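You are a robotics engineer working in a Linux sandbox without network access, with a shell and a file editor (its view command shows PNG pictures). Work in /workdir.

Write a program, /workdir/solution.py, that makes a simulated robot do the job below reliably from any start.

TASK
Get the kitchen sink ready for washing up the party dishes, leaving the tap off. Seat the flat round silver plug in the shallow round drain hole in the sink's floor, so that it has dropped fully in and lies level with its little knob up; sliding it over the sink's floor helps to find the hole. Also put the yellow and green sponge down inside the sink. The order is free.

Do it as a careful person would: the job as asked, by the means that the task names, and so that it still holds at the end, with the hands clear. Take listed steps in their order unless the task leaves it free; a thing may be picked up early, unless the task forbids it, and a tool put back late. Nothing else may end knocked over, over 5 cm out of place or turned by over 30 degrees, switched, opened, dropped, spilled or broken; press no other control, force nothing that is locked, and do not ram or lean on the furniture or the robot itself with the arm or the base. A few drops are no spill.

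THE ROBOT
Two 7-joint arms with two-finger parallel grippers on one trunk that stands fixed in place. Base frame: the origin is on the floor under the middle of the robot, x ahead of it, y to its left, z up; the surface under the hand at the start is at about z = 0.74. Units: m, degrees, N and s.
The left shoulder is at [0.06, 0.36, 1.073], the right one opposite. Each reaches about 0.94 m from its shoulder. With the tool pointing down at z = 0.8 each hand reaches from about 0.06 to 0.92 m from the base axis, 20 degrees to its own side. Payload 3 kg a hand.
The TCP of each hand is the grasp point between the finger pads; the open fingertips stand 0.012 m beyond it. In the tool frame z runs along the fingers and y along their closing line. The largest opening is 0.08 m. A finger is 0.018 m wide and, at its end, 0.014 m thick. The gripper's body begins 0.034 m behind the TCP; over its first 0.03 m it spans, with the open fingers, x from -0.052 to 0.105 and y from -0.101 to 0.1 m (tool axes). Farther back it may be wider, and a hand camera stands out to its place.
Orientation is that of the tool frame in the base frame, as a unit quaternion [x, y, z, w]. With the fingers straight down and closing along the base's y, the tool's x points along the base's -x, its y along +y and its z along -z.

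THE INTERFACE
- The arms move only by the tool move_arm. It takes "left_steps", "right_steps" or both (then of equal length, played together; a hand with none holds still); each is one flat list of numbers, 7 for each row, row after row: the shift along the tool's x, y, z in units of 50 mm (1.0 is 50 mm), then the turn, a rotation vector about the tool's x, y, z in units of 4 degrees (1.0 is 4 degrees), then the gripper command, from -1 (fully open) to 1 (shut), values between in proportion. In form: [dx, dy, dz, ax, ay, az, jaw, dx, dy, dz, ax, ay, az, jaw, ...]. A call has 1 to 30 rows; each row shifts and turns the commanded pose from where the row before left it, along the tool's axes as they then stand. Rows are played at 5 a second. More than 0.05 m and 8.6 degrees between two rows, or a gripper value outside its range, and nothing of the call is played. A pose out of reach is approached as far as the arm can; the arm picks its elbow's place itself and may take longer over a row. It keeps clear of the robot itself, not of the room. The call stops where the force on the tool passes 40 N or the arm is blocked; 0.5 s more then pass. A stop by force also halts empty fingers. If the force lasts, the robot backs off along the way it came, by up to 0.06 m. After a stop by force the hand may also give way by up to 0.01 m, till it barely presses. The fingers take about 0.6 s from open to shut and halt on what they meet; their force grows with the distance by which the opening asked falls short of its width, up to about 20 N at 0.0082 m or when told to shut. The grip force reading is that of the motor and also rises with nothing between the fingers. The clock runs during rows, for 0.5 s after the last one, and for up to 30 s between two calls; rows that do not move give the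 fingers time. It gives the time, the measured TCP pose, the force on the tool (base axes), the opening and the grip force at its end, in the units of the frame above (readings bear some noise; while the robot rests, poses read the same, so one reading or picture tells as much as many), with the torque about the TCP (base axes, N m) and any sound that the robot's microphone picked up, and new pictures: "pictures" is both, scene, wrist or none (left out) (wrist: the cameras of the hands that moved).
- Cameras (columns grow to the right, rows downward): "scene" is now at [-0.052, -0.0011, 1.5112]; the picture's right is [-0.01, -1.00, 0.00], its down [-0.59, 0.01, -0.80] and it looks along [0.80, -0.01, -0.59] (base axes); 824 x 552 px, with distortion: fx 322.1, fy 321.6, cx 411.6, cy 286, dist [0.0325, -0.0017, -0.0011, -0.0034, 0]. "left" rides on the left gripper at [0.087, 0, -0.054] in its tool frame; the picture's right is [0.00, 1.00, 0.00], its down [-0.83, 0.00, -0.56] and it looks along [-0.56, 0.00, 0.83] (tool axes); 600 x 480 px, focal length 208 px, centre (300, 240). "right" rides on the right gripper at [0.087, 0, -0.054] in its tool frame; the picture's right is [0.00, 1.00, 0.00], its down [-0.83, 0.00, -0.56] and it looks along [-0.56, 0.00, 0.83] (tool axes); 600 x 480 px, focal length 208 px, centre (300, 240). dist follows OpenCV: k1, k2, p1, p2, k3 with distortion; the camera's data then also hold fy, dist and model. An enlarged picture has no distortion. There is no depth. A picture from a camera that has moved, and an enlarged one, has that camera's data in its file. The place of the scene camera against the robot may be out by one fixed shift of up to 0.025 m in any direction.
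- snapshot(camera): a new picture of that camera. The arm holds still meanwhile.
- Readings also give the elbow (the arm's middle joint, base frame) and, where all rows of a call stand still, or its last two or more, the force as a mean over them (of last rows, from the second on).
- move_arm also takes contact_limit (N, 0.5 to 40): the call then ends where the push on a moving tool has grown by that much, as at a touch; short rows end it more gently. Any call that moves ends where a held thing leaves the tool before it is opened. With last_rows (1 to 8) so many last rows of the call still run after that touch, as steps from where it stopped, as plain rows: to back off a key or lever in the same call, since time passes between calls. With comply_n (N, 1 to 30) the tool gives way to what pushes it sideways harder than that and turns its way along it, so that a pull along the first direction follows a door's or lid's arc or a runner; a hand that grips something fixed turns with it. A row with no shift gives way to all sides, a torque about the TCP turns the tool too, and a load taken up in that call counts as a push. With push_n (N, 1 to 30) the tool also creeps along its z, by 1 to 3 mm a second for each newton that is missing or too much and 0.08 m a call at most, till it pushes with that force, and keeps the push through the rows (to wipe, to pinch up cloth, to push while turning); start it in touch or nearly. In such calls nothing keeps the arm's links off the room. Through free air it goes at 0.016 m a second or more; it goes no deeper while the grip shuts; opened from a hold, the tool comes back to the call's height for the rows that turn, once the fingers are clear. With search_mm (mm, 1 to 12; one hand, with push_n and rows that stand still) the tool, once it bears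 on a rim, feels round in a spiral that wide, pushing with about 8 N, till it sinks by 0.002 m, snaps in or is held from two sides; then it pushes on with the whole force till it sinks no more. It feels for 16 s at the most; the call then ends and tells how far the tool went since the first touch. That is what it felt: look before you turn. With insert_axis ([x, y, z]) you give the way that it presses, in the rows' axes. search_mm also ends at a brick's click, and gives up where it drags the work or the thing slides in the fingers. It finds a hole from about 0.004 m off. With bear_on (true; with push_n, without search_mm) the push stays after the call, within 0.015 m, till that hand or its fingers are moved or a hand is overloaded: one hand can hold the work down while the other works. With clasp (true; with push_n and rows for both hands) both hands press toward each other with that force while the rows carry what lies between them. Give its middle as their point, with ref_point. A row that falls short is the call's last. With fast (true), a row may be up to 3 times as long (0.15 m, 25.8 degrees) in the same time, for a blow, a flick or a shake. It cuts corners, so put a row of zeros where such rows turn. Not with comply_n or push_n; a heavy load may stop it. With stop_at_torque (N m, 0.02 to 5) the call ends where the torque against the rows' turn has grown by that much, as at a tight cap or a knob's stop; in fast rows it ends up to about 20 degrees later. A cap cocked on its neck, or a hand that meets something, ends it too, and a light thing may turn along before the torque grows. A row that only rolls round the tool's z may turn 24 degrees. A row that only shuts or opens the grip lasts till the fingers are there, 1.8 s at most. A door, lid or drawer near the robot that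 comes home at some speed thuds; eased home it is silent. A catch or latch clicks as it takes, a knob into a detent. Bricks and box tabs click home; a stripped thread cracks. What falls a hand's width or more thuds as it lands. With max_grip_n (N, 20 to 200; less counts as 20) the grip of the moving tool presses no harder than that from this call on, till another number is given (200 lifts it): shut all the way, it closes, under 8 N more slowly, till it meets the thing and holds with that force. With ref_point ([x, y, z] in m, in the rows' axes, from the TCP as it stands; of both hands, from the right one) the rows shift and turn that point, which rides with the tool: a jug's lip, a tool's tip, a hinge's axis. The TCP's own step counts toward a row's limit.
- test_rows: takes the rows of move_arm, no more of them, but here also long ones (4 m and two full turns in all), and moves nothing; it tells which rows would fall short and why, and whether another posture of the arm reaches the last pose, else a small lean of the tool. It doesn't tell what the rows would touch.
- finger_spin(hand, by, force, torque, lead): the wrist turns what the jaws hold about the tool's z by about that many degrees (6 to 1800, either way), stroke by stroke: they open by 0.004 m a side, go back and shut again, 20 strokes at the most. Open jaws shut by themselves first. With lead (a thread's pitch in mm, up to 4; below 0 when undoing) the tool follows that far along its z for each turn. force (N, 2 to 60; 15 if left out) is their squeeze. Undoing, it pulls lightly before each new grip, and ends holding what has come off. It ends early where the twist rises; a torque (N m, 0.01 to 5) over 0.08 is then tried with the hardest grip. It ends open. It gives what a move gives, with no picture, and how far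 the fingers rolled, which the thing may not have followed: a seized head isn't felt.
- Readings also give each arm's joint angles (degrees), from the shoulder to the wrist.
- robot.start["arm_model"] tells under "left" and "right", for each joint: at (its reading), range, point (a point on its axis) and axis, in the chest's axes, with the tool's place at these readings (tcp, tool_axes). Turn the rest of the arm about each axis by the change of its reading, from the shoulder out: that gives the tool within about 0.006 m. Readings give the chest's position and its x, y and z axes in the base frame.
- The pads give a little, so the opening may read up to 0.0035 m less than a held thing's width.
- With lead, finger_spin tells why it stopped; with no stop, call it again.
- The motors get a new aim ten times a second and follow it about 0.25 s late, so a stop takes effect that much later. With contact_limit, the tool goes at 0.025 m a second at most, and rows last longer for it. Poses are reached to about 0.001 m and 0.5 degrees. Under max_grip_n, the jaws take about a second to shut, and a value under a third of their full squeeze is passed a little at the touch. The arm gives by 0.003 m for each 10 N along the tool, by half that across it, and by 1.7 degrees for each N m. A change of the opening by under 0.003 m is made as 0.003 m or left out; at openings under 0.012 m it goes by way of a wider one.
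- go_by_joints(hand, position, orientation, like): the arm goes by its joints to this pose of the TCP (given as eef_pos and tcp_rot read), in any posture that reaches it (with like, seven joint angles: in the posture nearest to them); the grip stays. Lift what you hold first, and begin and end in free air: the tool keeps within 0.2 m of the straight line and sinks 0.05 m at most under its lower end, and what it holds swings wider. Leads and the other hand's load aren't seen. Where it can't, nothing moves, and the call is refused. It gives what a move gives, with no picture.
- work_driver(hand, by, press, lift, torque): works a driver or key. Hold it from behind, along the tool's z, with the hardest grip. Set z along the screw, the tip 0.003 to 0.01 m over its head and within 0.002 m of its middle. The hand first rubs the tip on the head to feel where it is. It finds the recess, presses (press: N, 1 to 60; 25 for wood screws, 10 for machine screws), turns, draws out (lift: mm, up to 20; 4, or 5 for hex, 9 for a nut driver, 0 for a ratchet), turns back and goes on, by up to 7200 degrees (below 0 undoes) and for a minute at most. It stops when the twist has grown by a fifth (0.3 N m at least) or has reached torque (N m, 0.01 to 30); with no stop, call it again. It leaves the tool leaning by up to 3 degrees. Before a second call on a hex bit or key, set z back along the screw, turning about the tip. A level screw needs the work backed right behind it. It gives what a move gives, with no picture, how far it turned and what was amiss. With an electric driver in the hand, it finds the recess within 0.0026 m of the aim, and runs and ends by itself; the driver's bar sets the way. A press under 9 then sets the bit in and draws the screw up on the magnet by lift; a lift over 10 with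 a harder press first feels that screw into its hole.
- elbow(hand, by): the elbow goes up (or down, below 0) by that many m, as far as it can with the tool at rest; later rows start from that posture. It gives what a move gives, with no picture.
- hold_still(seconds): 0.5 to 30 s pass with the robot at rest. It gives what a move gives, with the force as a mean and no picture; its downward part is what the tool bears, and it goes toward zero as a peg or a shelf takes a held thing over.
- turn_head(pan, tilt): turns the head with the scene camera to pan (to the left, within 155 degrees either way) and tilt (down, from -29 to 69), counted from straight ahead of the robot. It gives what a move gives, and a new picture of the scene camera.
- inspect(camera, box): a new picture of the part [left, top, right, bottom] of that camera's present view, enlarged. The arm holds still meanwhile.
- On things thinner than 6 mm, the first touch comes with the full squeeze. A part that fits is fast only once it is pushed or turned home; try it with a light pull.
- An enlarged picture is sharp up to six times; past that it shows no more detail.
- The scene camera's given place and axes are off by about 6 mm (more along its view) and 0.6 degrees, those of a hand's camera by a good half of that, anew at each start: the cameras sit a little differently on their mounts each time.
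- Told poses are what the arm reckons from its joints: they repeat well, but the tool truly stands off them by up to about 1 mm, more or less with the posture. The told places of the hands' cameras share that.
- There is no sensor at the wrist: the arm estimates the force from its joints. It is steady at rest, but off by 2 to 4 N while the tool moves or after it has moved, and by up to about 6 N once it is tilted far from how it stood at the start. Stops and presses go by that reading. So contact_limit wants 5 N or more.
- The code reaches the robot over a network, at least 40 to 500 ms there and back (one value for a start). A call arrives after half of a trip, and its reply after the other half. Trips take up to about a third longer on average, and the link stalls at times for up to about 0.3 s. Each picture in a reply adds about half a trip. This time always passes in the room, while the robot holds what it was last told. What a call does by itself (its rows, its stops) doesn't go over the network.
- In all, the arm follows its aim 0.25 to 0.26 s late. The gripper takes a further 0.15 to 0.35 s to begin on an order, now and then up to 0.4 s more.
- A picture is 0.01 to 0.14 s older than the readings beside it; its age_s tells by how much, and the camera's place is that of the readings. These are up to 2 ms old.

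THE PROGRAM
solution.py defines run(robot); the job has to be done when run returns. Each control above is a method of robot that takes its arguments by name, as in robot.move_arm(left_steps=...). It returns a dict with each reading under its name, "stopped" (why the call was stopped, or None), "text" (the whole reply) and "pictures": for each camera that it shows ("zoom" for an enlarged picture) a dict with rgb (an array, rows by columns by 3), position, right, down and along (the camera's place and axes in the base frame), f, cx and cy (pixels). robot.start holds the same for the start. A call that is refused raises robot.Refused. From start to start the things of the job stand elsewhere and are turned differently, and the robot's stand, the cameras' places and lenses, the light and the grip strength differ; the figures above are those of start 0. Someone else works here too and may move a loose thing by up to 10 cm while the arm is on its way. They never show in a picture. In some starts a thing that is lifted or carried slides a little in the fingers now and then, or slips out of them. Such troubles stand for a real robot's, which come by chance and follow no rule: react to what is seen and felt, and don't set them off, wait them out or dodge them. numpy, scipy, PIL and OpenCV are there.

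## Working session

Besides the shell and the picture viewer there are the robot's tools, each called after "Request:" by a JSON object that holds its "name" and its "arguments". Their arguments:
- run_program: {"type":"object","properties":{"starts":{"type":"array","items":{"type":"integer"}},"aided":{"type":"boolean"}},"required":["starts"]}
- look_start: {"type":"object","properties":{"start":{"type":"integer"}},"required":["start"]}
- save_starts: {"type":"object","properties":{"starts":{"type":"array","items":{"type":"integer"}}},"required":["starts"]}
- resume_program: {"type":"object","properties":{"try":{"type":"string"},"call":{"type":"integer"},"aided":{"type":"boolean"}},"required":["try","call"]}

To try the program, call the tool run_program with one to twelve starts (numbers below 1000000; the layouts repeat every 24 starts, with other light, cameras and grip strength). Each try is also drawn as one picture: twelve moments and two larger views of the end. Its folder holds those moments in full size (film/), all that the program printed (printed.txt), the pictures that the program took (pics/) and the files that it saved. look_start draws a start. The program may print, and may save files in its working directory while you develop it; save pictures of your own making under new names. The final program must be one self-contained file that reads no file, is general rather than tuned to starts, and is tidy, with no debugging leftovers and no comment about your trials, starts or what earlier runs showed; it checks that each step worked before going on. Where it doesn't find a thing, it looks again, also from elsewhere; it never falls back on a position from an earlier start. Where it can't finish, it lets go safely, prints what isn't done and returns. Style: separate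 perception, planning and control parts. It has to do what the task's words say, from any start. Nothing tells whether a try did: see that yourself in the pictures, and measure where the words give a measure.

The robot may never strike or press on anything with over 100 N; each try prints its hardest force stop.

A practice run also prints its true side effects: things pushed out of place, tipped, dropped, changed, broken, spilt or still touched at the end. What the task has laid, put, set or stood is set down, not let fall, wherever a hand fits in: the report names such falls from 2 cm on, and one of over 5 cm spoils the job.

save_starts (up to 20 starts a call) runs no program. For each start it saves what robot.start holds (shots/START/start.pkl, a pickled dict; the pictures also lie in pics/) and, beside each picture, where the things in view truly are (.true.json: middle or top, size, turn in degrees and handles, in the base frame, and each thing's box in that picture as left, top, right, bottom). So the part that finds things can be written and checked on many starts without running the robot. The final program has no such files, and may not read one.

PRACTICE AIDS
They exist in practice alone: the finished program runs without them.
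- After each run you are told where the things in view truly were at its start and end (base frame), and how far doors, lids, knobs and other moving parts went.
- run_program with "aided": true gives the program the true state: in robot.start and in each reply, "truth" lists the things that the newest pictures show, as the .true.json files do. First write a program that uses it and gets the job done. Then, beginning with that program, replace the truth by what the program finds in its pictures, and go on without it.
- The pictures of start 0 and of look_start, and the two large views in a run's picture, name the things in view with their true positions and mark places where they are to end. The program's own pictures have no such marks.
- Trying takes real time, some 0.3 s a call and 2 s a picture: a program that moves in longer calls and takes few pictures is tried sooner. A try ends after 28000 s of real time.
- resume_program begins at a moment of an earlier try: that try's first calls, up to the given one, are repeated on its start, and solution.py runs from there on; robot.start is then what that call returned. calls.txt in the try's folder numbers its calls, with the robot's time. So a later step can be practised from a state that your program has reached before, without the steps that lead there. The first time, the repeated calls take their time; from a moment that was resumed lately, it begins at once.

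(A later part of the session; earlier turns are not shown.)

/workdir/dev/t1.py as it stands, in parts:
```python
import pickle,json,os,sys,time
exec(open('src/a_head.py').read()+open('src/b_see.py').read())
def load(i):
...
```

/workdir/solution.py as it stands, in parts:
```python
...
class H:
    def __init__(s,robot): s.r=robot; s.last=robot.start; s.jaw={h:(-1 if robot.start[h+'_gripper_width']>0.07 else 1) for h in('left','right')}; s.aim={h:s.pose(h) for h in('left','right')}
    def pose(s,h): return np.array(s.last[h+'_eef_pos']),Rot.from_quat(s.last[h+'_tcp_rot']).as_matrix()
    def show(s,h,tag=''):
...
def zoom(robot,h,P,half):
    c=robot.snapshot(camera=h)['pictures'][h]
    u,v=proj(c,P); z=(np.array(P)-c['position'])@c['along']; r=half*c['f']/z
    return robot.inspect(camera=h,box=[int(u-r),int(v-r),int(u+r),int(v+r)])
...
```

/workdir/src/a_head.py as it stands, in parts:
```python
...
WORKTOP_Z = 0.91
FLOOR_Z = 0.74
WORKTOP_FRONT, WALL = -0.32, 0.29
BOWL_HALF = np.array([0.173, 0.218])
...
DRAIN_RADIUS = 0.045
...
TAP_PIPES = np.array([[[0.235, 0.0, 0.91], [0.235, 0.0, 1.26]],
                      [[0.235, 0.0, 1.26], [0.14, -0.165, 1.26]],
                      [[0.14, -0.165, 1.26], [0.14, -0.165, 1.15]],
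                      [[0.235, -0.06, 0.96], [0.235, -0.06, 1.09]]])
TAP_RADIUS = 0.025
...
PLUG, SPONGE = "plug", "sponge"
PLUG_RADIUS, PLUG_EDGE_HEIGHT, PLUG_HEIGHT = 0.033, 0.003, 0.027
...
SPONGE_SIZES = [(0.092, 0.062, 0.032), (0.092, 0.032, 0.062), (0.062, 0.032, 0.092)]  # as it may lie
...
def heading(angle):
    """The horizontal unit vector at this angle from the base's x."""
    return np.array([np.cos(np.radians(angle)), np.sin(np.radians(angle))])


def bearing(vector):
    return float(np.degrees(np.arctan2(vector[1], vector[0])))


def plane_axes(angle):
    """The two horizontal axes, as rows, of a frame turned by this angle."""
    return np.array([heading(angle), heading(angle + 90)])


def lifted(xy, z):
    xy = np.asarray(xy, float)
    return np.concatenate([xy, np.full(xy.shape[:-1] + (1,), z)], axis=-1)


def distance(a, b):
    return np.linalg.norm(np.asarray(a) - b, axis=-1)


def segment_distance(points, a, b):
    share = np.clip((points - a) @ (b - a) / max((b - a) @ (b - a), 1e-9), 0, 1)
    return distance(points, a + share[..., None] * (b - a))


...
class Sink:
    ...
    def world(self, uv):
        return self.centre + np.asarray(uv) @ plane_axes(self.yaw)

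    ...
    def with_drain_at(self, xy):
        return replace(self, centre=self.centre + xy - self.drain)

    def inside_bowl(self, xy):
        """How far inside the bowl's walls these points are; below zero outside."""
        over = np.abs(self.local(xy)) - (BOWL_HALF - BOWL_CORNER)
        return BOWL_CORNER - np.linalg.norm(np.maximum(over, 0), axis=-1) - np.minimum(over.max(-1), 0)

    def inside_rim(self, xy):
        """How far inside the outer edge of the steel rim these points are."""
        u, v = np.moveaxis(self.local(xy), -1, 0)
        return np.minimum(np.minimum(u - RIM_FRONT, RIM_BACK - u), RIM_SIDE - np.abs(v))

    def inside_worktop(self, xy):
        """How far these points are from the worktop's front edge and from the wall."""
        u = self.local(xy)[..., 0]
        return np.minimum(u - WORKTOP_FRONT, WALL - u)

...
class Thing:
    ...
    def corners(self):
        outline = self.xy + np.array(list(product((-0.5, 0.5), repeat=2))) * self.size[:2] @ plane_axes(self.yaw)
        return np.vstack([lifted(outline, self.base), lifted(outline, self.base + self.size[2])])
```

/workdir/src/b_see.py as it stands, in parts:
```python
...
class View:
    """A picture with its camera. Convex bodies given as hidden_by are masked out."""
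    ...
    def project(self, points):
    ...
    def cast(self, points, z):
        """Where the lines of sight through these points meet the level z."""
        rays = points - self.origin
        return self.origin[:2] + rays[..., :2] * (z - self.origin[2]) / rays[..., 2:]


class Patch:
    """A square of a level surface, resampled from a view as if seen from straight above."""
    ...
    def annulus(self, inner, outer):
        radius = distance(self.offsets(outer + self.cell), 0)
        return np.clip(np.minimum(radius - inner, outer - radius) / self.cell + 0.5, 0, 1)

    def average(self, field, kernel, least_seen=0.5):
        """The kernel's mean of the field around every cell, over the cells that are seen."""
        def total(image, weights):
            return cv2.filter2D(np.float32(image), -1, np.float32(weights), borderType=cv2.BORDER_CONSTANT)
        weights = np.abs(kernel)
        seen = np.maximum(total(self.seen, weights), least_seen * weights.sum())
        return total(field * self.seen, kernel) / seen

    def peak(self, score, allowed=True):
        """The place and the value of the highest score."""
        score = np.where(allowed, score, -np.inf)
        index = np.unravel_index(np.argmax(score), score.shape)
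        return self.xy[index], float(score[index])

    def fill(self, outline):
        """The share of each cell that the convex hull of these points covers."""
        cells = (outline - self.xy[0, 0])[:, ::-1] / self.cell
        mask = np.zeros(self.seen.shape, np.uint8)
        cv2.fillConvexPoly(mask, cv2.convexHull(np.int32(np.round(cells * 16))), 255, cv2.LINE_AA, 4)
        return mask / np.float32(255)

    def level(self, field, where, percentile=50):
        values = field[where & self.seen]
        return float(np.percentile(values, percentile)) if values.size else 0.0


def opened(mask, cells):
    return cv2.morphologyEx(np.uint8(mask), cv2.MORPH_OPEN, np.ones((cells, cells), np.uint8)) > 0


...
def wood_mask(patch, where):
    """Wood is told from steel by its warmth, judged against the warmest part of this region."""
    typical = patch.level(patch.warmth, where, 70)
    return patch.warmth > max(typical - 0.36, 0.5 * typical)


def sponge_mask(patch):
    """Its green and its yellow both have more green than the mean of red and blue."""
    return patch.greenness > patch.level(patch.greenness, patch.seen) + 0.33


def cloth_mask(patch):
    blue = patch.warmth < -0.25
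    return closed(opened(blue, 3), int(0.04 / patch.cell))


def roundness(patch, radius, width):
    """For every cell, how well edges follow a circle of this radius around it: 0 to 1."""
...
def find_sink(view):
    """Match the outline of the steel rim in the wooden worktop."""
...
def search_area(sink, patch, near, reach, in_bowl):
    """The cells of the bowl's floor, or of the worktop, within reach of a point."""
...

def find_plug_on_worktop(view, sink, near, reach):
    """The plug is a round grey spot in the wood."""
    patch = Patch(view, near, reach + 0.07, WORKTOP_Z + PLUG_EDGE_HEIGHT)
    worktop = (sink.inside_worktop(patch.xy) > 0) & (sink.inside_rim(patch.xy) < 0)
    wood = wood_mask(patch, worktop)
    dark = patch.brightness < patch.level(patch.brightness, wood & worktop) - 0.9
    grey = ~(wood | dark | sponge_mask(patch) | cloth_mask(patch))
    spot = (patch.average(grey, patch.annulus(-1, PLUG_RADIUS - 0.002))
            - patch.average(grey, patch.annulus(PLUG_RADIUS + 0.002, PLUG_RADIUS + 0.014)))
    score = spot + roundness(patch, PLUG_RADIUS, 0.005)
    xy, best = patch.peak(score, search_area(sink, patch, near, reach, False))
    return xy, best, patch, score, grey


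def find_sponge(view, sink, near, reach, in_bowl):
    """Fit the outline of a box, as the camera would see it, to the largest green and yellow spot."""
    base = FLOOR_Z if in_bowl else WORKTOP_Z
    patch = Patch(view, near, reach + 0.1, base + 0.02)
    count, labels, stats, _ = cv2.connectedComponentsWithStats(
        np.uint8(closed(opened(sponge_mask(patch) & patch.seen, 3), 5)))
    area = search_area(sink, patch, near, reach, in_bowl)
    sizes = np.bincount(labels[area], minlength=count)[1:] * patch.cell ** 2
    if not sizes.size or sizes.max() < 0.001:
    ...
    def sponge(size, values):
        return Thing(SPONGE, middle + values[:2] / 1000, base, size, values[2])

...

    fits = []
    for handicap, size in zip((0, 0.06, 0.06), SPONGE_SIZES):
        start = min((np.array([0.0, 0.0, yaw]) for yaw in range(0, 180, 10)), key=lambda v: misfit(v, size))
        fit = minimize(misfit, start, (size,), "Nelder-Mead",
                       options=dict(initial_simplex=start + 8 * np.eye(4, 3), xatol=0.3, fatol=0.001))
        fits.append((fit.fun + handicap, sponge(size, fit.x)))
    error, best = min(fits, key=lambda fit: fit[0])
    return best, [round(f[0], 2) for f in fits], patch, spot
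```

View /tmp/m.png

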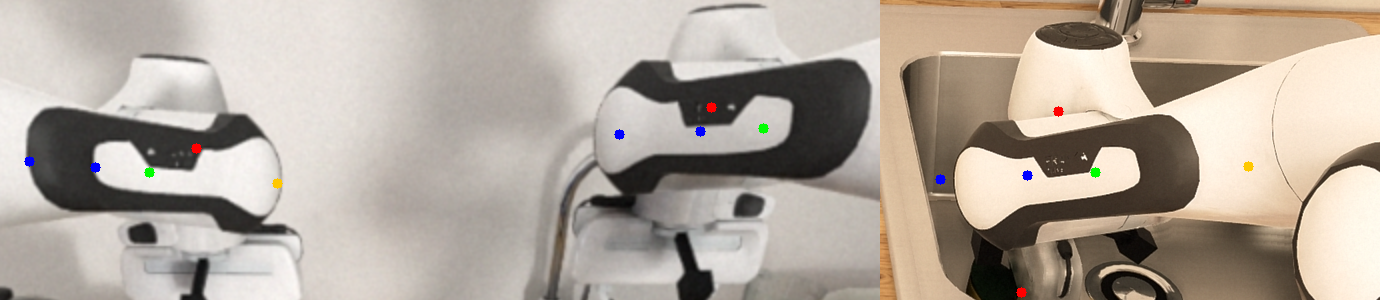

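```bash
cd /workdir; python3 - <<'E'
s=open('src/b_see.py').read()
a=s.index('def find_plug_on_worktop'); b=s.index('def find_sponge')
s=s[:a]+'''def plug_at(xy, base):
    return Thing(PLUG, xy, base, (2 * PLUG_RADIUS, 2 * PLUG_RADIUS, PLUG_HEIGHT))


def find_drain(view, sink, reach):
    """The middle of the drain's chrome ring, which shows whether the plug is on it or not."""
    patch = Patch(view, sink.drain, reach + 0.06, FLOOR_Z)
    score = roundness(patch, DRAIN_RADIUS, 0.002) + roundness(patch, DRAIN_RADIUS - 0.005, 0.01)
    xy, best = patch.peak(score, distance(patch.xy, sink.drain) < reach)
    return xy if best > 0.6 else None


def find_plug_in_bowl(view, sink, near, reach):
    """Steel on steel, the plug shows by its round edge."""
    patch = Patch(view, near, reach + 0.06, FLOOR_Z + PLUG_EDGE_HEIGHT)
    score = roundness(patch, PLUG_RADIUS, 0.002)
    xy, best = patch.peak(score, search_area(sink, patch, near, reach, True))
    return plug_at(xy, FLOOR_Z) if best > 0.4 else None


def find_plug_on_worktop(view, sink, near, reach):
    """On the worktop the plug is a round grey spot in the wood."""
    patch = Patch(view, near, reach + 0.07, WORKTOP_Z + PLUG_EDGE_HEIGHT)
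    worktop = (sink.inside_worktop(patch.xy) > 0) & (sink.inside_rim(patch.xy) < 0)
    wood = wood_mask(patch, worktop)
    dark = patch.brightness < patch.level(patch.brightness, wood & worktop) - 0.9
    grey = worktop & ~(wood | dark | sponge_mask(patch) | cloth_mask(patch))
    spot = (patch.average(grey, patch.annulus(-1, PLUG_RADIUS - 0.002), 0.8)
            - patch.average(grey, patch.annulus(PLUG_RADIUS + 0.002, PLUG_RADIUS + 0.014)))
    score = spot + roundness(patch, PLUG_RADIUS, 0.005)
    xy, best = patch.peak(score, search_area(sink, patch, near, reach, False))
    return plug_at(xy, WORKTOP_Z) if best > 1.0 else None


'''+s[b:]
s=s.replace('''    return best, [round(f[0], 2) for f in fits], patch, spot
''','''    return best if error < 0.45 else None


def find_thing(kind, view, sink, near, reach, in_bowl):
    if kind == SPONGE:
        return find_sponge(view, sink, near, reach, in_bowl)
    return (find_plug_in_bowl if in_bowl else find_plug_on_worktop)(view, sink, near, reach)


class WorktopMap:
    """What else is on the worktop: whatever is neither wood, sink nor flat cloth may stand tall."""

    def __init__(self, view, sink, centre, things):
        self.patch = patch = Patch(view, centre, 0.5, WORKTOP_Z, 0.004)
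        worktop = patch.seen & (sink.inside_worktop(patch.xy) > 0.01) & (sink.inside_rim(patch.xy) < -0.008)
        for thing in things:
            outline = patch.fill(view.cast(thing.corners(), WORKTOP_Z))
            worktop &= cv2.dilate(outline, np.ones((3, 3))) == 0
        glare = patch.rgb.min(-1) > 200
        covered = opened(worktop & ~wood_mask(patch, worktop) & ~glare, 4)
        cloth = cv2.dilate(np.uint8(cloth_mask(patch) & worktop), np.ones((9, 9))) > 0
        self._to_covered = self._distances(covered)
        self._to_tall = self._distances(opened(covered & ~cloth, 4))
        self._to_unseen = self._distances(~patch.seen)

    def _distances(self, mask):
        outside, inside = (cv2.distanceTransform(np.uint8(m), cv2.DIST_L2, 5) for m in (~mask, mask))
        return np.clip((outside - inside) * self.patch.cell, -1, 1)

    def _look_up(self, field, xy):
        cells = np.clip(np.int32(np.round((xy - self.patch.xy[0, 0]) / self.patch.cell)), 0, len(field) - 1)
        return field[cells[..., 0], cells[..., 1]]

    def to_covered(self, xy):
        return self._look_up(self._to_covered, xy)

    def to_tall(self, xy):
        return self._look_up(self._to_tall, xy)

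    def to_unseen(self, xy):
        return self._look_up(self._to_unseen, xy)
''')
open('src/b_see.py','w').write(s)
E
cat > src/c_plan.py <<'E'
# ------------------------------------------------------------------------------------------------
# Planning
# ------------------------------------------------------------------------------------------------

SIDES = ("left", "right")
SHOULDER = {"left": np.array([0.06, 0.36, 1.073]), "right": np.array([0.06, -0.36, 1.073])}
INWARD = {"left": -1, "right": 1}
UPPER_ARM, FOREARM, WRIST_OFFSET, HAND_LENGTH = 0.3266, 0.3928, 0.088, 0.207
SPAN_MIN, SPAN_EASY, SPAN_MAX = 0.22, 0.695, 0.719  # from shoulder to wrist
YAW_MIDDLE, YAW_PLAY = 45, 155  # the last joint's range, counted inward from the arm's bearing
FINGERTIP, FINGER_HALF_WIDTH, FINGER_OUTSIDE = 0.012, 0.009, 0.054

# Balls (x, y, z, radius) that enclose the gripper, its camera and the wrist, in the tool frame.
HAND_BALLS = np.array(
    [[0, y, z, radius] for z, radius in ((-0.052, 0.022), (-0.08, 0.028))
     for y in np.linspace(radius - 0.102, 0.102 - radius, 7)]
    + [[-0.038, 0, -0.06, 0.018], [0.087, 0, -0.055, 0.022], [0.055, 0, -0.08, 0.015]]
    + [[0, 0, z, 0.05] for z in (-0.14, -0.2, -0.25)])

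CLUTTER_TOP = 1.14  # nothing on the worktop is taken to be taller
TRAVEL_Z = 1.2
ABOVE_RIM_Z = 1.0
HOVER = 0.06
LEAST_GAP, GOOD_GAP = 0.008, 0.05
GRIP_HEIGHT = {PLUG: 0.022, SPONGE: 0.019}
PITCHES = (0, 10, -10, 20, -20, 30, -30, 40, -40, 50, -50)
DRAG_STROKE = 0.08
DETOUR_COST, DRAG_COST = 0.06, 0.15  # costs are counted like missing clearance


@dataclass(frozen=True)
class Pose:
    """The hand points down with its camera opposite to yaw, then pitches its fingers toward yaw."""
    position: np.ndarray
    yaw: float
    pitch: float = 0.0

    @property
    def rotation(self):
        return Rotation.from_euler("yz", [180 - self.pitch, self.yaw], degrees=True)

    @property
    def xy(self):
        return self.position[:2]

    @property
    def z(self):
        return self.position[2]

    def at_height(self, z):
        return replace(self, position=lifted(self.xy, z))

    def raised(self, height):
        return self.at_height(self.z + height)

    def shifted(self, offset):
        return replace(self, position=lifted(self.xy + offset, self.z))

    def steps_to(self, goal, length, angle):
        """Evenly spaced poses up to the goal, at most this far and this much turned from each other."""
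        turn = np.array([goal.yaw - self.yaw, goal.pitch - self.pitch])
        count = int(np.ceil(max(distance(goal.position, self.position) / length, np.linalg.norm(turn) / angle)))
        return [Pose(self.position + share * (goal.position - self.position), *([self.yaw, self.pitch] + share * turn))
                for share in np.arange(1, count + 1) / max(count, 1)]


@dataclass(frozen=True)
class Move:
    """One handling of a thing: gripped or dragged at contact, and let go at goal."""
    side: str
    contact: Pose
    goal: Pose
    gripped: bool
    final: bool


def arm_bearing(side, xy):
    return bearing(xy - SHOULDER[side][:2])


def yaw_strain(side, xy, yaw):
    """How far this yaw turns the last joint from the middle of its range."""
    return yaw - arm_bearing(side, xy) - INWARD[side] * YAW_MIDDLE


def arm_pose(side, position, yaw, pitch=0.0):
    """The pose with its yaw counted the way that the arm's last joint has to turn."""
    return Pose(position, yaw - 360 * np.round(yaw_strain(side, position[:2], yaw) / 360), pitch)


def wrist_point(side, pose):
    along = pose.rotation.as_matrix()[:, 2]
    outward = lifted(heading(arm_bearing(side, pose.xy - HAND_LENGTH * along[:2])), 0)
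    outward -= (outward @ along) * along
    return pose.position - HAND_LENGTH * along - WRIST_OFFSET * outward / np.linalg.norm(outward)


def span(side, pose):
    return distance(wrist_point(side, pose), SHOULDER[side])


def in_reach(side, pose):
    return SPAN_MIN < span(side, pose) < SPAN_MAX and abs(yaw_strain(side, pose.xy, pose.yaw)) < YAW_PLAY


def pulled_in(side, pose, limit=SPAN_EASY):
    """The pose, drawn toward the shoulder until the arm reaches it with ease."""
    while span(side, pose) > limit:
        pose = pose.shifted(-0.005 * heading(arm_bearing(side, pose.xy)))
    return pose


def arm_balls(side, pose):
    """Balls that enclose the wrist and the forearm, with the elbow up."""
    wrist = wrist_point(side, pose)
    length = min(distance(wrist, SHOULDER[side]), SPAN_MAX)
    back = (SHOULDER[side] - wrist) / distance(wrist, SHOULDER[side])
    left = lifted(heading(arm_bearing(side, wrist[:2]) + 90), 0)
    rise = np.arccos(np.clip((FOREARM ** 2 + length ** 2 - UPPER_ARM ** 2) / (2 * FOREARM * length), -1, 1))
    rise += np.radians(12)  # the forearm's axis passes above the elbow
    forearm = np.cos(rise) * back + np.sin(rise) * np.cross(left, back)
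    balls = [[*(wrist + share * forearm), 0.055] for share in (0, 0.07, 0.14, 0.21, 0.28)]
    return np.array(balls + [[*(wrist + INWARD[side] * 0.085 * left + share * forearm), 0.045] for share in (0, 0.07)])


def hand_balls(pose):
    return np.column_stack([pose.position + pose.rotation.apply(HAND_BALLS[:, :3]), HAND_BALLS[:, 3]])


def shortfall(value, wanted):
    return np.maximum(wanted - value, 0)


class Planner:
    """Chooses hand poses and routes from what is known of the sink, the worktop and the things."""

    def __init__(self, sink):
        self.sink = sink
        self.side = min(SIDES, key=lambda side: distance(SHOULDER[side][:2], sink.drain))
        self.worktop = None
        self.things = {}

    # Clearance

    def fixture_gap(self, balls):
        xy, z = balls[:, :2], balls[:, 2]
        local = np.column_stack([self.sink.local(xy), z])
        beside = np.maximum(self.sink.inside_bowl(xy), WORKTOP_FRONT - local[:, 0])
        above = z - WORKTOP_Z - 0.003
        worktop = np.where(beside > 0, np.hypot(beside, np.maximum(above, 0)), above)
        tap = np.min([segment_distance(local, *pipe) for pipe in TAP_PIPES], axis=0) - TAP_RADIUS
        return (np.min([worktop, z - FLOOR_Z, WALL - local[:, 0], tap], axis=0) - balls[:, 3]).min()

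    def clutter_gap(self, balls):
        if self.worktop is None:
            return GOOD_GAP
        return (np.maximum(self.worktop.to_tall(balls[:, :2]), balls[:, 2] - CLUTTER_TOP) - balls[:, 3]).min()

    def gap(self, side, pose):
        hand = hand_balls(pose)
        return min(self.fixture_gap(np.vstack([hand, arm_balls(side, pose)])), self.clutter_gap(hand))

    def route_gap(self, side, route):
        poses = [pose for a, b in zip(route, route[1:]) for pose in a.steps_to(b, 0.02, 10)]
        return min(self.gap(side, pose) for pose in poses + route[-1:])

    def neighbour_gap(self, kind, xy):
        """How far these points are from the other thing."""
        gaps = [distance(xy, other.xy) - other.radius for other in self.things.values() if other.kind != kind]
        return gaps[0] if gaps else np.ones(np.shape(xy)[:-1])

    def finger_gap(self, kind, pose):
        """The room that the open fingertips have beside the thing."""
        tips = pose.xy + np.outer([-1, 1], (FINGER_OUTSIDE - FINGER_HALF_WIDTH) * heading(pose.yaw + 90))
        gap = self.neighbour_gap(kind, tips)
        if self.worktop is not None:
            gap = np.minimum(gap, self.worktop.to_covered(tips))
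        return gap.min() - FINGER_HALF_WIDTH

    def cost(self, side, pose):
        """How awkward a pose is; infinite where the arm cannot take it."""
        if not in_reach(side, pose):
            return np.inf
        gap = self.gap(side, pose)
        if gap < LEAST_GAP:
            return np.inf
        return (1.5 * shortfall(gap, GOOD_GAP) + 0.2 * shortfall(self.clutter_gap(arm_balls(side, pose)), 0)
                + 2 * shortfall(SPAN_EASY, span(side, pose)) + 0.0005 * abs(pose.pitch)
                + 0.0002 * shortfall(100, abs(yaw_strain(side, pose.xy, pose.yaw))))

    def open_hand_cost(self, side, pose, kind):
        gap = self.finger_gap(kind, pose)
        return self.cost(side, pose) + shortfall(gap, 0.025) if gap > 0 else np.inf

    # Places to look from and to rest at

    @staticmethod
    def rest_pose(side):
        return Pose(np.array([0.36, -0.42 * INWARD[side], 1.27]), 0.0)

    def bowl_view_pose(self):
        xy = self.sink.world([-0.03, 0.0])
        return pulled_in(self.side, Pose(lifted(xy, ABOVE_RIM_Z), arm_bearing(self.side, xy)))

    def worktop_view_pose(self, target):
        """The side and the pose from which a hand camera overlooks this part of the worktop."""
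        reaches = {side: distance(SHOULDER[side][:2], target) for side in SIDES}
        side = self.side if reaches[self.side] < 0.8 else min(SIDES, key=reaches.get)
        yaw = arm_bearing(side, target)
        xy = SHOULDER[side][:2] + max(reaches[side] - 0.08, 0.3) * heading(yaw)
        u, v = self.sink.local(xy)
        return side, pulled_in(side, Pose(lifted(self.sink.world([min(u, -0.05), v]), TRAVEL_Z), yaw))

    def search_spots(self):
        """Parts of the worktop to look at, nearest to the sink first."""
        spots = [self.sink.world([-0.08, v]) for v in (0.45, -0.45, 0.0, 0.75, -0.75)]
        return [spot for spot in spots if min(distance(SHOULDER[side][:2], spot) for side in SIDES) < 1.0]

    # Routes

    def way_up(self, side, pose):
        """From a pose to the height at which the hand travels and turns freely."""
        if pose.z > TRAVEL_Z - 0.01:
            return [pose]
        route = [pose, pulled_in(side, pose.at_height(max(ABOVE_RIM_Z, pose.z)), SPAN_MAX - 0.003)]
        direct = route + [pulled_in(side, route[-1].at_height(TRAVEL_Z))]
        if self.sink.inside_bowl(pose.xy) < 0:
            return direct
        middle = self.bowl_view_pose()
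        low = pose.at_height(max(pose.z, FLOOR_Z + 0.1))
        for start in (route, [pose, low, low.shifted(middle.xy - low.xy)]):
            over = start[-1].shifted(middle.xy - start[-1].xy).at_height(ABOVE_RIM_Z)
            if self.route_gap(side, start + [over]) > min(0.02, self.gap(side, pose) - 0.002):
                break
        return start + [over, pulled_in(side, over.at_height(TRAVEL_Z))]

    def empty_route(self, side, start, goal):
        """Up, across and down again; between poses in or over the bowl, no higher than its rim."""
        up, down = self.way_up(side, start), self.way_up(side, goal)
        if all(len(way) > 1 and self.sink.inside_bowl(way[0].xy) > 0 for way in (up, down)):
            up, down = up[:-1], down[:-1]
        return up[1:] + down[::-1]

    def carry_route(self, thing, move):
        """From the grip to a little above the goal, as low as there is room for."""
        side, start, goal = move.side, move.contact, move.goal
        line = np.array([pose.xy for pose in start.steps_to(goal, 0.01, 360)] + [start.xy])
        crosses = self.neighbour_gap(thing.kind, line).min() < thing.radius + 0.01
        lift = start.raised(0.05 if crosses and (thing.in_bowl or not self.lies_in_bowl(thing.kind)) else 0.025)
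        over, end = goal.at_height(lift.z), goal.raised(0.025)
        routes = [[lift, over, end], [lift, replace(over, yaw=lift.yaw), over, end],
                  [lift] + self.empty_route(side, lift, end)]
        wanted = min(0.02, self.gap(side, start), self.gap(side, goal)) - 0.002
        return next((route for route in routes if self.route_gap(side, route) > wanted), routes[-1])

    def lies_in_bowl(self, kind):
        """Whether the thing other than this one is in the bowl."""
        return any(other.in_bowl for other in self.things.values() if other.kind != kind)

    # Handling

    @staticmethod
    def grip_poses(side, thing):
        height = GRIP_HEIGHT[thing.kind]
        if thing.kind == PLUG:
            yaws = arm_bearing(side, thing.xy) + np.arange(0, 360, 15)
        else:
            yaws = thing.yaw + np.array([0, 180])
            height = max(height, thing.size[2] - 0.025)
        return [arm_pose(side, lifted(thing.xy, thing.base + height + (0.0025 if pitch else 0)), yaw, pitch)
                for yaw, pitch in product(yaws, PITCHES)]

    @staticmethod
    def drag_poses(side, thing, spot):
        """Shut fingertips on the plug's disc beside its knob, or on the near part of the sponge."""
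        poses = []
        for yaw, pitch in product(arm_bearing(side, thing.xy) + np.arange(0, 360, 15), PITCHES):
            if thing.kind == PLUG:
                away = 0.024 * heading(yaw) * (-np.sign(pitch) or np.sign(heading(yaw) @ (spot - thing.xy)) or 1)
                tip = lifted(thing.xy + away, thing.base + 0.0075)
            else:
                tip = lifted(thing.xy + 0.25 * thing.size[1] * heading(bearing(spot - thing.xy)),
                             thing.base + thing.size[2])
            back = lifted(-FINGERTIP * np.sin(np.radians(pitch)) * heading(yaw), FINGERTIP)
            poses.append(arm_pose(side, tip + back, yaw, pitch))
        return poses

    def final_poses(self, thing):
        """Poses, with their costs, in which the hand at the sink can leave the thing where it belongs."""
        if thing.kind == PLUG:
            spots, height = [self.sink.drain], GRIP_HEIGHT[PLUG]
        else:
            spots = self.sink.world(list(product((-0.06, -0.03, 0, 0.03), (-0.13, -0.11, -0.09, 0.09, 0.11, 0.13))))
            height = self.grip_poses(self.side, thing)[0].z - thing.base
        options = []
        for spot, yaw in product(spots, self.sink.yaw + np.arange(0, 360, 15)):
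            pose = arm_pose(self.side, lifted(spot, FLOOR_Z + height), yaw)
            cost = self.open_hand_cost(self.side, pose, thing.kind)
            if thing.kind == SPONGE:
                local = np.abs(plane_axes(yaw) @ (self.sink.drain - spot))
                beside_drain = np.linalg.norm(np.maximum(local - np.array(thing.size[:2]) / 2, 0)) - DRAIN_RADIUS
                cost += 2 * shortfall(beside_drain, 0.03)
            if np.isfinite(cost):
                options.append((cost, pose))
        return options

    def free_spot(self, thing):
        """Where the hand at the sink could take the thing upright, with room all round."""
        if thing.in_bowl:
            spots = self.sink.world(list(product((-0.02, 0.01), np.linspace(-0.07, 0.07, 15))))
            cost = np.zeros(len(spots))
        else:
            spots = self.worktop.patch.xy[::2, ::2].reshape(-1, 2)
            reach = distance(spots, SHOULDER[self.side][:2])
            bare = np.min([self.worktop.to_covered(spots), self.worktop.to_unseen(spots),
                           self.sink.inside_worktop(spots) - 0.02, -self.sink.inside_rim(spots) + 0.02], axis=0)
            cost = (3 * shortfall(bare, 0.08) + shortfall(self.worktop.to_tall(spots), 0.15)
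                    + 2 * shortfall(0.75, reach) + 2 * shortfall(reach, 0.38))
        cost += 2 * shortfall(self.neighbour_gap(thing.kind, spots), 0.09) + 0.1 * distance(spots, thing.xy)
        return spots[np.argmin(cost)]

    def moves(self, thing):
        """The ways of bringing the thing home, or a step nearer to that, the best first."""
        finals, spot = self.final_poses(thing), self.free_spot(thing)
        options = []
        for side in SIDES:
            for pose in self.grip_poses(side, thing):
                cost = self.open_hand_cost(side, pose, thing.kind)
                if np.isfinite(cost) and side == self.side and pose.pitch == 0 and finals:
                    extra, goal = min(((extra + 0.0001 * abs(goal.yaw - pose.yaw), goal) for extra, goal in finals),
                                      key=lambda option: option[0])
                    options.append((cost + extra - min(c for c, _ in finals), Move(side, pose, goal, True, True)))
                elif np.isfinite(cost):
                    options += self.shifts(side, pose, spot - thing.xy, cost + DETOUR_COST, True)
            stroke = (spot - thing.xy) * min(1, DRAG_STROKE / max(distance(spot, thing.xy), 1e-6))
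            if not any(cost < DRAG_COST for cost, _ in options):
                for pose in self.drag_poses(side, thing, spot):
                    options += self.shifts(side, pose, stroke, self.cost(side, pose) + DRAG_COST, False)
        return [move for _, move in sorted(options, key=lambda option: option[0])]

    def shifts(self, side, pose, offset, cost, gripped):
        """The move by the whole offset, else by as much of it as the arm can do in this posture."""
        for share in (1, 0.7, 0.4) if np.isfinite(cost) else ():
            goal = pose.shifted(share * offset)
            extra = self.cost(side, goal)
            if np.isfinite(extra) and share * np.linalg.norm(offset) > 0.015:
                return [(cost + 0.3 * extra + 0.1 * (1 - share), Move(side, pose, goal, gripped, False))]
        return []


E
cat > src/d_do.py <<'E'
# ------------------------------------------------------------------------------------------------
# Control
# ------------------------------------------------------------------------------------------------

OPEN, SHUT = -1.0, 1.0
ROWS_PER_CALL, ROW_SHIFT, ROW_TURN = 30, 0.05, 4.0
FAST, SLOW, CREEP = 0.04, 0.01, 0.003  # length of a row
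TOUCH_FORCE, GUARD_FORCE = 6, 12
HELD_WIDTH = {PLUG: (0.014, 0.025), SPONGE: (0.004, 0.07)}
SEAT_AIM, SEAT_TOLERANCE = 0.0012, 0.004
ATTEMPTS = 10


class Mishap(Exception):
    """A step did not go as planned; the thing has to be looked for and taken anew."""


class Slip(Mishap):
    """The thing left the fingers."""


class Arm:
    """Moves one arm through poses and keeps track of the pose that it was last told."""

    def __init__(self, robot, side):
        self.robot, self.side = robot, side
        self.reading = robot.start
        self.jaw = OPEN
        self.aim = self.measured

    @property
    def measured(self):
        return np.array(self.reading[self.side + "_eef_pos"]), Rotation.from_quat(self.reading[self.side + "_tcp_rot"])

    @property
    def pose(self):
        position, rotation = self.aim
        _, across, along = rotation.as_matrix().T
        yaw = bearing(across) - 90
        pitch = np.degrees(np.arctan2(along[:2] @ heading(yaw), -along[2]))
        return arm_pose(self.side, position, yaw, pitch)

    @property
    def width(self):
        return self.reading[self.side + "_gripper_width"]

    def _path(self, route, length, angle):
        return [pose for a, b in zip([self.pose] + route, route) for pose in a.steps_to(b, length, angle)]

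    def _rows(self, path):
        rows, (position, rotation) = [], self.aim
        for pose in path:
            shift = rotation.inv().apply(pose.position - position)
            turn = (rotation.inv() * pose.rotation).as_rotvec(degrees=True)
            rows += [*(shift / ROW_SHIFT), *(turn / ROW_TURN), self.jaw]
            position, rotation = pose.position, pose.rotation
        return {self.side + "_steps": [float(value) for value in rows]}

    def can_follow(self, route):
        path = self._path(route, 0.25, 60)[:ROWS_PER_CALL]
        return "every row is in reach" in self.robot.test_rows(**self._rows(path))["text"]

    def _play(self, route, length, **options):
        """Follow the route; returns why the arm stopped short, or None."""
        path = self._path(route, length, 7)
        for first in range(0, len(path), ROWS_PER_CALL):
            part = path[first:first + ROWS_PER_CALL]
            self.reading = self.robot.move_arm(**self._rows(part), **options)
            self.aim = part[-1].position, part[-1].rotation
            stopped = self.reading["stopped"]
            if stopped or distance(self.measured[0], self.aim[0]) > 0.003:
                self.aim = self.measured
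            if stopped and "left the tool" in stopped:
                raise Slip("it slipped out of the fingers")
            if stopped:
                return stopped
        return None

    def move(self, route, length=FAST):
        """Follow the route and make sure that the hand got to its end."""
        for _ in range(2):
            stopped = self._play(route, length)
            if stopped:
                raise Mishap(stopped)
            if distance(self.measured[0], route[-1].position) < 0.003:
                return
            route = route[-1:]
        if distance(self.measured[0], route[-1].position) > 0.01:
            raise Mishap("the arm fell short")

    def feel(self, goal, force=TOUCH_FORCE, length=CREEP):
        """Go toward the goal until something resists twice at the same place; tells whether it did."""
        last = None
        for _ in range(6):
            if not self._play([goal], length, contact_limit=force):
                return False
            if last is not None and distance(self.measured[0], last) < 0.002:
                break
            last = self.measured[0]
        return True

    def approach(self, goal):
        """Go to the goal warily, and come back a little where something is in the way."""
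        start = self.pose
        if self.feel(goal, GUARD_FORCE, SLOW) and distance(self.pose.position, goal.position) > 0.005:
            self.move(self.pose.steps_to(start, 0.03, 360)[:1] or [start], SLOW)
            raise Mishap("something is in the hand's way")

    def set_jaw(self, jaw):
        if jaw != self.jaw:
            self.jaw = jaw
            self.reading = self.robot.move_arm(**{self.side + "_steps": [0.0] * 6 + [jaw]})

    def _own_parts(self):
        """The corners of the fingers and of the gripper's body, which its camera sees."""
        position, rotation = self.measured
        finger = [(-0.004, 0.017), (0.019, 0.017), (-0.004, -0.05), (0.033, -0.05)]
        parts = [[[x, sign * (self.width / 2 + y), z] for x in (-0.015, 0.015) for y, z in finger] for sign in (-1, 1)]
        parts.append(list(product((-0.05, 0.034), (-0.11, 0.11), (-0.03, -0.06))))
        return [position + rotation.apply(part) for part in parts]

    def look(self):
        return View(self.robot.snapshot(camera=self.side)["pictures"][self.side], self._own_parts())

    def look_closely(self, view, points):
        """An enlarged picture of the part of the view that holds these points."""
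        pixels = np.clip(view.project(points), 0, np.array(view.open.shape[::-1]) - 1)
        box = [int(value) for value in (*pixels.min(0), *pixels.max(0))]
        return View(self.robot.inspect(camera=self.side, box=box)["pictures"]["zoom"], self._own_parts())


def square(xy, half, z):
    return lifted(xy + half * np.array(list(product((-1, 1), repeat=2))), z)


class Job:
    """Looks, plans and acts until the plug and the sponge are seen where they belong."""

    def __init__(self, robot):
        self.robot = robot
        self.arms = {side: Arm(robot, side) for side in SIDES}
        self.planner = None
        self.expected = {}  # where each thing was last seen or let go
        self.fallen = set()

    # Getting about

    def rest(self, side):
        arm, goal = self.arms[side], Planner.rest_pose(side)
        if distance(arm.pose.position, goal.position) < 0.01:
            return
        if self.planner:
            arm.move(self.planner.empty_route(side, arm.pose, goal))
        else:
            arm.move([pulled_in(side, arm.pose.at_height(goal.z)), goal])

    def use(self, side):
        """This side's arm, once the other one is out of its way."""
        self.rest(SIDES[1 - SIDES.index(side)])
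        return self.arms[side]

    def travel(self, side, goal):
        arm = self.use(side)
        arm.move(self.planner.empty_route(side, arm.pose, goal))
        return arm

    # Looking

    def find_bearings(self):
        """Find the sink, and a first hint of the things, with the head; then measure the drain."""
        for side in SIDES:
            self.rest(side)
        for pan in (None, -25, 25, 0):
            reply = self.robot.snapshot(camera="scene") if pan is None else self.robot.turn_head(pan=pan, tilt=38)
            view = View(reply["pictures"]["scene"])
            sink = find_sink(view)
            if sink is None:
                continue
            self.planner = Planner(sink)
            for kind in (PLUG, SPONGE):
                thing = find_thing(kind, view, sink, sink.centre, 0.75, False)
                self.expected[kind] = thing.xy if thing else sink.centre
            if self.look_into_bowl(0.07):
                return True
        return False

    def note(self, found, in_bowl):
        things = self.planner.things
        for kind, thing in found.items():
            if thing:
                things[kind], self.expected[kind] = thing, thing.xy
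            elif kind in things and things[kind].in_bowl == in_bowl:
                del things[kind]

    def look_into_bowl(self, drain_doubt=0.012):
        """Note what lies in the bowl; tells whether the drain was seen."""
        planner = self.planner
        arm = self.travel(planner.side, planner.bowl_view_pose())
        arm.set_jaw(OPEN)
        view = arm.look()
        close = arm.look_closely(view, lifted(planner.sink.world(square(0, BOWL_HALF, 0)[:, :2]), FLOOR_Z))
        drain = find_drain(close, planner.sink, drain_doubt)
        if drain is not None:
            planner.sink = planner.sink.with_drain_at(drain)
        self.note({kind: find_thing(kind, picture, planner.sink, planner.sink.centre, 0.26, True)
                   for kind, picture in ((PLUG, close), (SPONGE, view))}, True)
        return drain is not None

    def look_at_worktop(self, spot):
        planner = self.planner
        arm = self.travel(*planner.worktop_view_pose(spot))
        arm.set_jaw(OPEN)
        view = arm.look()
        found = {kind: find_thing(kind, view, planner.sink, spot, 0.35, False) for kind in (PLUG, SPONGE)
                 if not (kind in planner.things and planner.things[kind].in_bowl)}
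        self.note(found, False)
        planner.worktop = WorktopMap(view, planner.sink, spot, [thing for thing in found.values() if thing])

    def locate(self, kind):
        """Look where the thing should be, then in the bowl and along the worktop."""
        planner = self.planner
        for spot in [self.expected[kind], planner.sink.centre] + planner.search_spots():
            planner.things.pop(kind, None)
            if planner.sink.inside_bowl(spot) > 0 and spot is not None:
                self.look_into_bowl()
            else:
                self.look_at_worktop(spot)
            if kind in planner.things:
                return planner.things[kind]
        return None

    def is_home(self, kind):
        thing = self.planner.things.get(kind)
        if thing is None or not thing.in_bowl:
            return False
        off_drain = distance(thing.xy, self.planner.sink.drain)
        return off_drain < SEAT_TOLERANCE if kind == PLUG else off_drain > PLUG_RADIUS + thing.size[1] / 2

    def look_again(self, arm, thing, tolerance):
        """The thing as it is seen from close by; it must not have been moved."""
        seen = find_thing(thing.kind, arm.look(), self.planner.sink, thing.xy, 0.04, thing.in_bowl)
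        if seen is None or distance(seen.xy, thing.xy) > tolerance or abs(turn_between(thing, seen)) > 15:
            raise Mishap("it is no longer where it was seen")
        return seen

    # Handling

    def reach_for(self, arm, thing, move):
        """Bring the hand over the thing; returns the thing and the move as seen from there."""
        hover = pulled_in(arm.side, move.contact.raised(HOVER), SPAN_MAX - 0.002)
        route = self.planner.empty_route(arm.side, arm.pose, hover)
        high = [pose for pose in route if pose.z > TRAVEL_Z - 0.01]
        if thing.in_bowl:
            arm.move(route)
        else:
            arm.move(high or [arm.pose])
            arm.approach(hover)
        seen = self.look_again(arm, thing, 0.02)
        contact = move.contact.shifted(seen.xy - thing.xy)
        if move.gripped:
            contact = replace(contact, yaw=contact.yaw + turn_between(thing, seen))
        arm.move([contact.at_height(contact.z + 0.035)], SLOW)
        return seen, replace(move, contact=contact)

    def grip(self, arm, thing, pose):
        arm.approach(pose)
        seen = self.look_again(arm, thing, 0.008 if thing.kind == PLUG else 0.015)
        if thing.kind == PLUG and distance(seen.xy, thing.xy) > 0.002:
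            arm.move([arm.pose.shifted(seen.xy - thing.xy)], CREEP)
        arm.set_jaw(SHUT)
        self.check_hold(arm, thing)

    @staticmethod
    def check_hold(arm, thing):
        least, most = HELD_WIDTH[thing.kind]
        if not least < arm.width < most:
            raise Slip("the fingers do not hold it")

    @staticmethod
    def set_down(arm, pose):
        arm.feel(arm.pose.at_height(pose.z - 0.006))

    def seat(self, arm):
        """Slide the plug over the floor until it is in the middle of the drain, then press it home."""
        sink = self.planner.sink
        for _ in range(4):
            view = arm.look()
            drain = find_drain(view, sink, 0.015)
            plug = find_plug_in_bowl(view, sink, arm.pose.xy, 0.012)
            if drain is None or plug is None or distance(drain, plug.xy) < SEAT_AIM:
                break
            arm.move([arm.pose.shifted(drain - plug.xy)], CREEP)
        arm.feel(arm.pose.raised(-0.005), GUARD_FORCE)

    def carry(self, arm, thing, move):
        self.grip(arm, thing, move.contact)
        route = self.planner.carry_route(thing, move)
        if thing.kind == PLUG and distance(thing.xy, move.goal.xy) < 0.02 and move.final:
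            route = [replace(move.goal, yaw=move.contact.yaw)]
        try:
            arm.move(route[:1], SLOW)
            self.check_hold(arm, thing)
            arm.move(route[1:] or route)
            self.check_hold(arm, thing)
        except Slip:
            self.fallen.add(thing.kind)
            raise
        except Mishap:
            arm.move([arm.pose.at_height(max(arm.pose.z, route[0].z)), route[0]], SLOW)
            self.set_down(arm, move.contact)
            raise
        self.set_down(arm, move.goal)
        self.fallen.discard(thing.kind)
        if move.final and thing.kind == PLUG:
            self.seat(arm)

    @staticmethod
    def drag(arm, thing, move):
        if not arm.feel(move.contact.raised(-0.005)):
            raise Mishap("the fingertips did not find it")
        pressed = arm.pose.raised(-0.0015 if thing.kind == PLUG else -0.004)
        arm.move([pressed, pressed.shifted(move.goal.xy - move.contact.xy)], SLOW)

    def choose(self, thing):
        """The best planned move that the robot's own kinematics can follow."""
        planner = self.planner
        for move in planner.moves(thing)[:25]:
            onward = planner.carry_route(thing, move) if move.gripped else []
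            route = planner.empty_route(move.side, self.arms[move.side].pose, move.contact) + onward + [move.goal]
            if self.arms[move.side].can_follow(route):
                return move
        return None

    def handle(self, thing, move):
        arm = self.use(move.side)
        arm.set_jaw(OPEN)
        try:
            thing, move = self.reach_for(arm, thing, move)
            if move.gripped:
                self.carry(arm, thing, move)
            else:
                arm.set_jaw(SHUT)
                self.drag(arm, thing, move)
                arm.move([arm.pose.raised(0.035)], SLOW)
        finally:
            self.expected[thing.kind] = arm.pose.xy
            self.let_go(arm)

    @staticmethod
    def let_go(arm):
        arm.set_jaw(OPEN)
        arm.move([pulled_in(arm.side, arm.pose.raised(0.04), SPAN_MAX - 0.002)], SLOW)

    def bring_home(self, kind):
        for _ in range(ATTEMPTS):
            try:
                thing = self.locate(kind)
                if thing is None:
                    print(f"The {kind} is nowhere to be seen.")
                    return
                if self.is_home(kind) and kind not in self.fallen:
                    return
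                move = self.choose(thing)
                if move is None:
                    print(f"Neither hand can get at the {kind}.")
                    return
                self.handle(thing, move)
            except Mishap as mishap:
                print(f"Trying the {kind} again: {mishap}.")

    def work(self):
        """Returns what is left undone."""
        undone = [PLUG, SPONGE]
        if self.find_bearings():
            for _ in range(2):
                for kind in undone:
                    self.bring_home(kind)
                self.look_into_bowl()
                undone = [kind for kind in (PLUG, SPONGE) if not self.is_home(kind)]
                if not undone:
                    break
        return undone


def turn_between(before, after):
    """How far a thing's length has turned."""
    return (after.yaw - before.yaw + 90) % 180 - 90


def run(robot):
    job = Job(robot)
    undone = job.work()
    for side in SIDES:
        job.rest(side)
    for kind in undone:
        print("Not done:", "the plug is not seated in the drain." if kind == PLUG else "the sponge is not in the sink.")
    if not undone:
        print("The plug is seated in the drain and the sponge lies in the sink.")
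E
cat > src/z_hook.py <<'E'


# ---- development hook (not part of the final program)
import pickle as _pk
USE_TRUTH = @TRUTH@
_LOG = []
_STATE = dict(truth={}, n=0, last=None)
def _syaw(t):
    c = np.array(t['corners'])[:, :2]; e = max([c[1] - c[0], c[2] - c[1]], key=np.linalg.norm); return bearing(e)
class _Spy:
    def __init__(s, r): s._r = r; s.start = r.start; s.Refused = r.Refused; s._take(r.start)
    def _take(s, rep):
        if rep.get('pictures') and rep.get('truth') is not None: _STATE['truth'] = {t['name']: t for t in rep['truth']}
    def __getattr__(s, name):
        f = getattr(s._r, name)
        def g(**k):
            rep = f(**k); _STATE['n'] += 1; s._take(rep)
            if name == 'move_arm':
                h = 'left' if 'left_steps' in k else 'right'; _STATE['last'] = rep
                print('  #%d t%.1f %s rows %d %s -> %s w %.4f F %s %s' % (_STATE['n'], rep['time'], h[0], len(k[h + '_steps']) // 7, k.get('contact_limit', ''), rep[h + '_eef_pos'], rep[h + '_gripper_width'], rep[h + '_force'], (rep['stopped'] or '')[:90]))
            if name == 'test_rows' and 'every row' not in rep['text']: print('  #%d test' % _STATE['n'], rep['text'][:300].replace('\n', ' '))
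            for cam, p in (rep.get('pictures') or {}).items():
                l = _STATE['last'] or s.start
                _LOG.append(dict(n=_STATE['n'], cam=cam, src=k.get('camera'), pic={a: b for a, b in p.items() if a != 'rgb'}, truth=_STATE['truth'], calls=[],
                                 read={a: b for a, b in l.items() if a.endswith(('_pos', '_rot', '_width'))}))
            return rep
        return g
_find_thing, _find_drain, _find_bowl, _run, _choose = find_thing, find_drain, find_plug_in_bowl, run, Job.choose
def _true_thing(kind, near, reach, in_bowl):
    t = _STATE['truth'].get(kind)
    if not t: return None
    xy = np.array(t['centre'][:2]); base = FLOOR_Z if t['centre'][2] < 0.86 else WORKTOP_Z
    if (base == FLOOR_Z) != in_bowl or distance(xy, near) > reach: return None
    return plug_at(xy, base) if kind == PLUG else Thing(SPONGE, xy, base, SPONGE_SIZES[0], _syaw(t))
def _report(kind, got, true, view, sink, near, reach, in_bowl):
    _LOG[-1]['calls'].append((kind, sink.centre, sink.yaw, near, reach, in_bowl))
    t = _STATE['truth'].get(kind) or {}
    if got or true: print('    see', kind, 'bowl' if in_bowl else 'top', got and np.round(got.xy, 4), 'err', got and true and (np.round((got.xy - true.xy) * 1000, 1).tolist(), round(turn_between(true, got)), got.size[2]), 'true', t.get('centre'), t.get('tilt'), t.get('top_z'))
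    return true if USE_TRUTH else got
_DEPTH = [0]
def find_thing(kind, view, sink, near, reach, in_bowl):
    _DEPTH[0] += 1; got = _find_thing(kind, view, sink, near, reach, in_bowl); _DEPTH[0] -= 1
    return _report(kind, got, _true_thing(kind, near, reach, in_bowl), view, sink, near, reach, in_bowl)
def find_plug_in_bowl(view, sink, near, reach):
    got = _find_bowl(view, sink, near, reach)
    return got if _DEPTH[0] else _report(PLUG, got, _true_thing(PLUG, near, reach, True), view, sink, near, reach, True)
def find_drain(view, sink, reach):
    got = _find_drain(view, sink, reach); t = _STATE['truth'].get('kitchen sink plug hole')
    if t: _STATE['drain'] = np.array(t['top'][:2])
    true = _STATE.get('drain')
    _LOG[-1]['calls'].append(('drain', sink.centre, sink.yaw, sink.drain, reach, True))
    print('    see drain', None if got is None else np.round(got, 4), 'err', None if got is None or true is None else np.round((got - true) * 1000, 1))
    return true + np.random.uniform(-0.003, 0.003, 2) * (reach > 0.05) if USE_TRUTH and true is not None else got
def _pp(p): return '%s y%.0f p%.0f' % (np.round(p.position, 3), p.yaw, p.pitch)
def _c(self, thing):
    m = _choose(self, thing)
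    if m: print('MOVE', thing.kind, m.side, 'grip' if m.gripped else 'DRAG', 'final' if m.final else 'stage', _pp(m.contact), '->', _pp(m.goal), 'gaps %.3f %.3f' % (self.planner.gap(m.side, m.contact), self.planner.gap(m.side, m.goal)))
    return m
Job.choose = _c
def run(robot):
    np.random.seed(); _LOG.clear(); _STATE.update(truth={}, n=0, last=None, drain=None)
    try: _run(_Spy(robot))
    finally: _pk.dump(_LOG, open('log.pkl', 'wb'))
E
cat > build.sh <<'E'
#!/bin/bash
# build.sh [final|log|truth]
cd /workdir
cat src/a_head.py src/b_see.py src/c_plan.py src/d_do.py > solution.py
case $1 in
 log) sed 's/@TRUTH@/False/' src/z_hook.py >> solution.py;;
 truth) sed 's/@TRUTH@/True/' src/z_hook.py >> solution.py;;
esac
python3 -c "import solution" && wc -l solution.py
E
chmod +x build.sh; ./build.sh truth
```

```text
1194 solution.py
```

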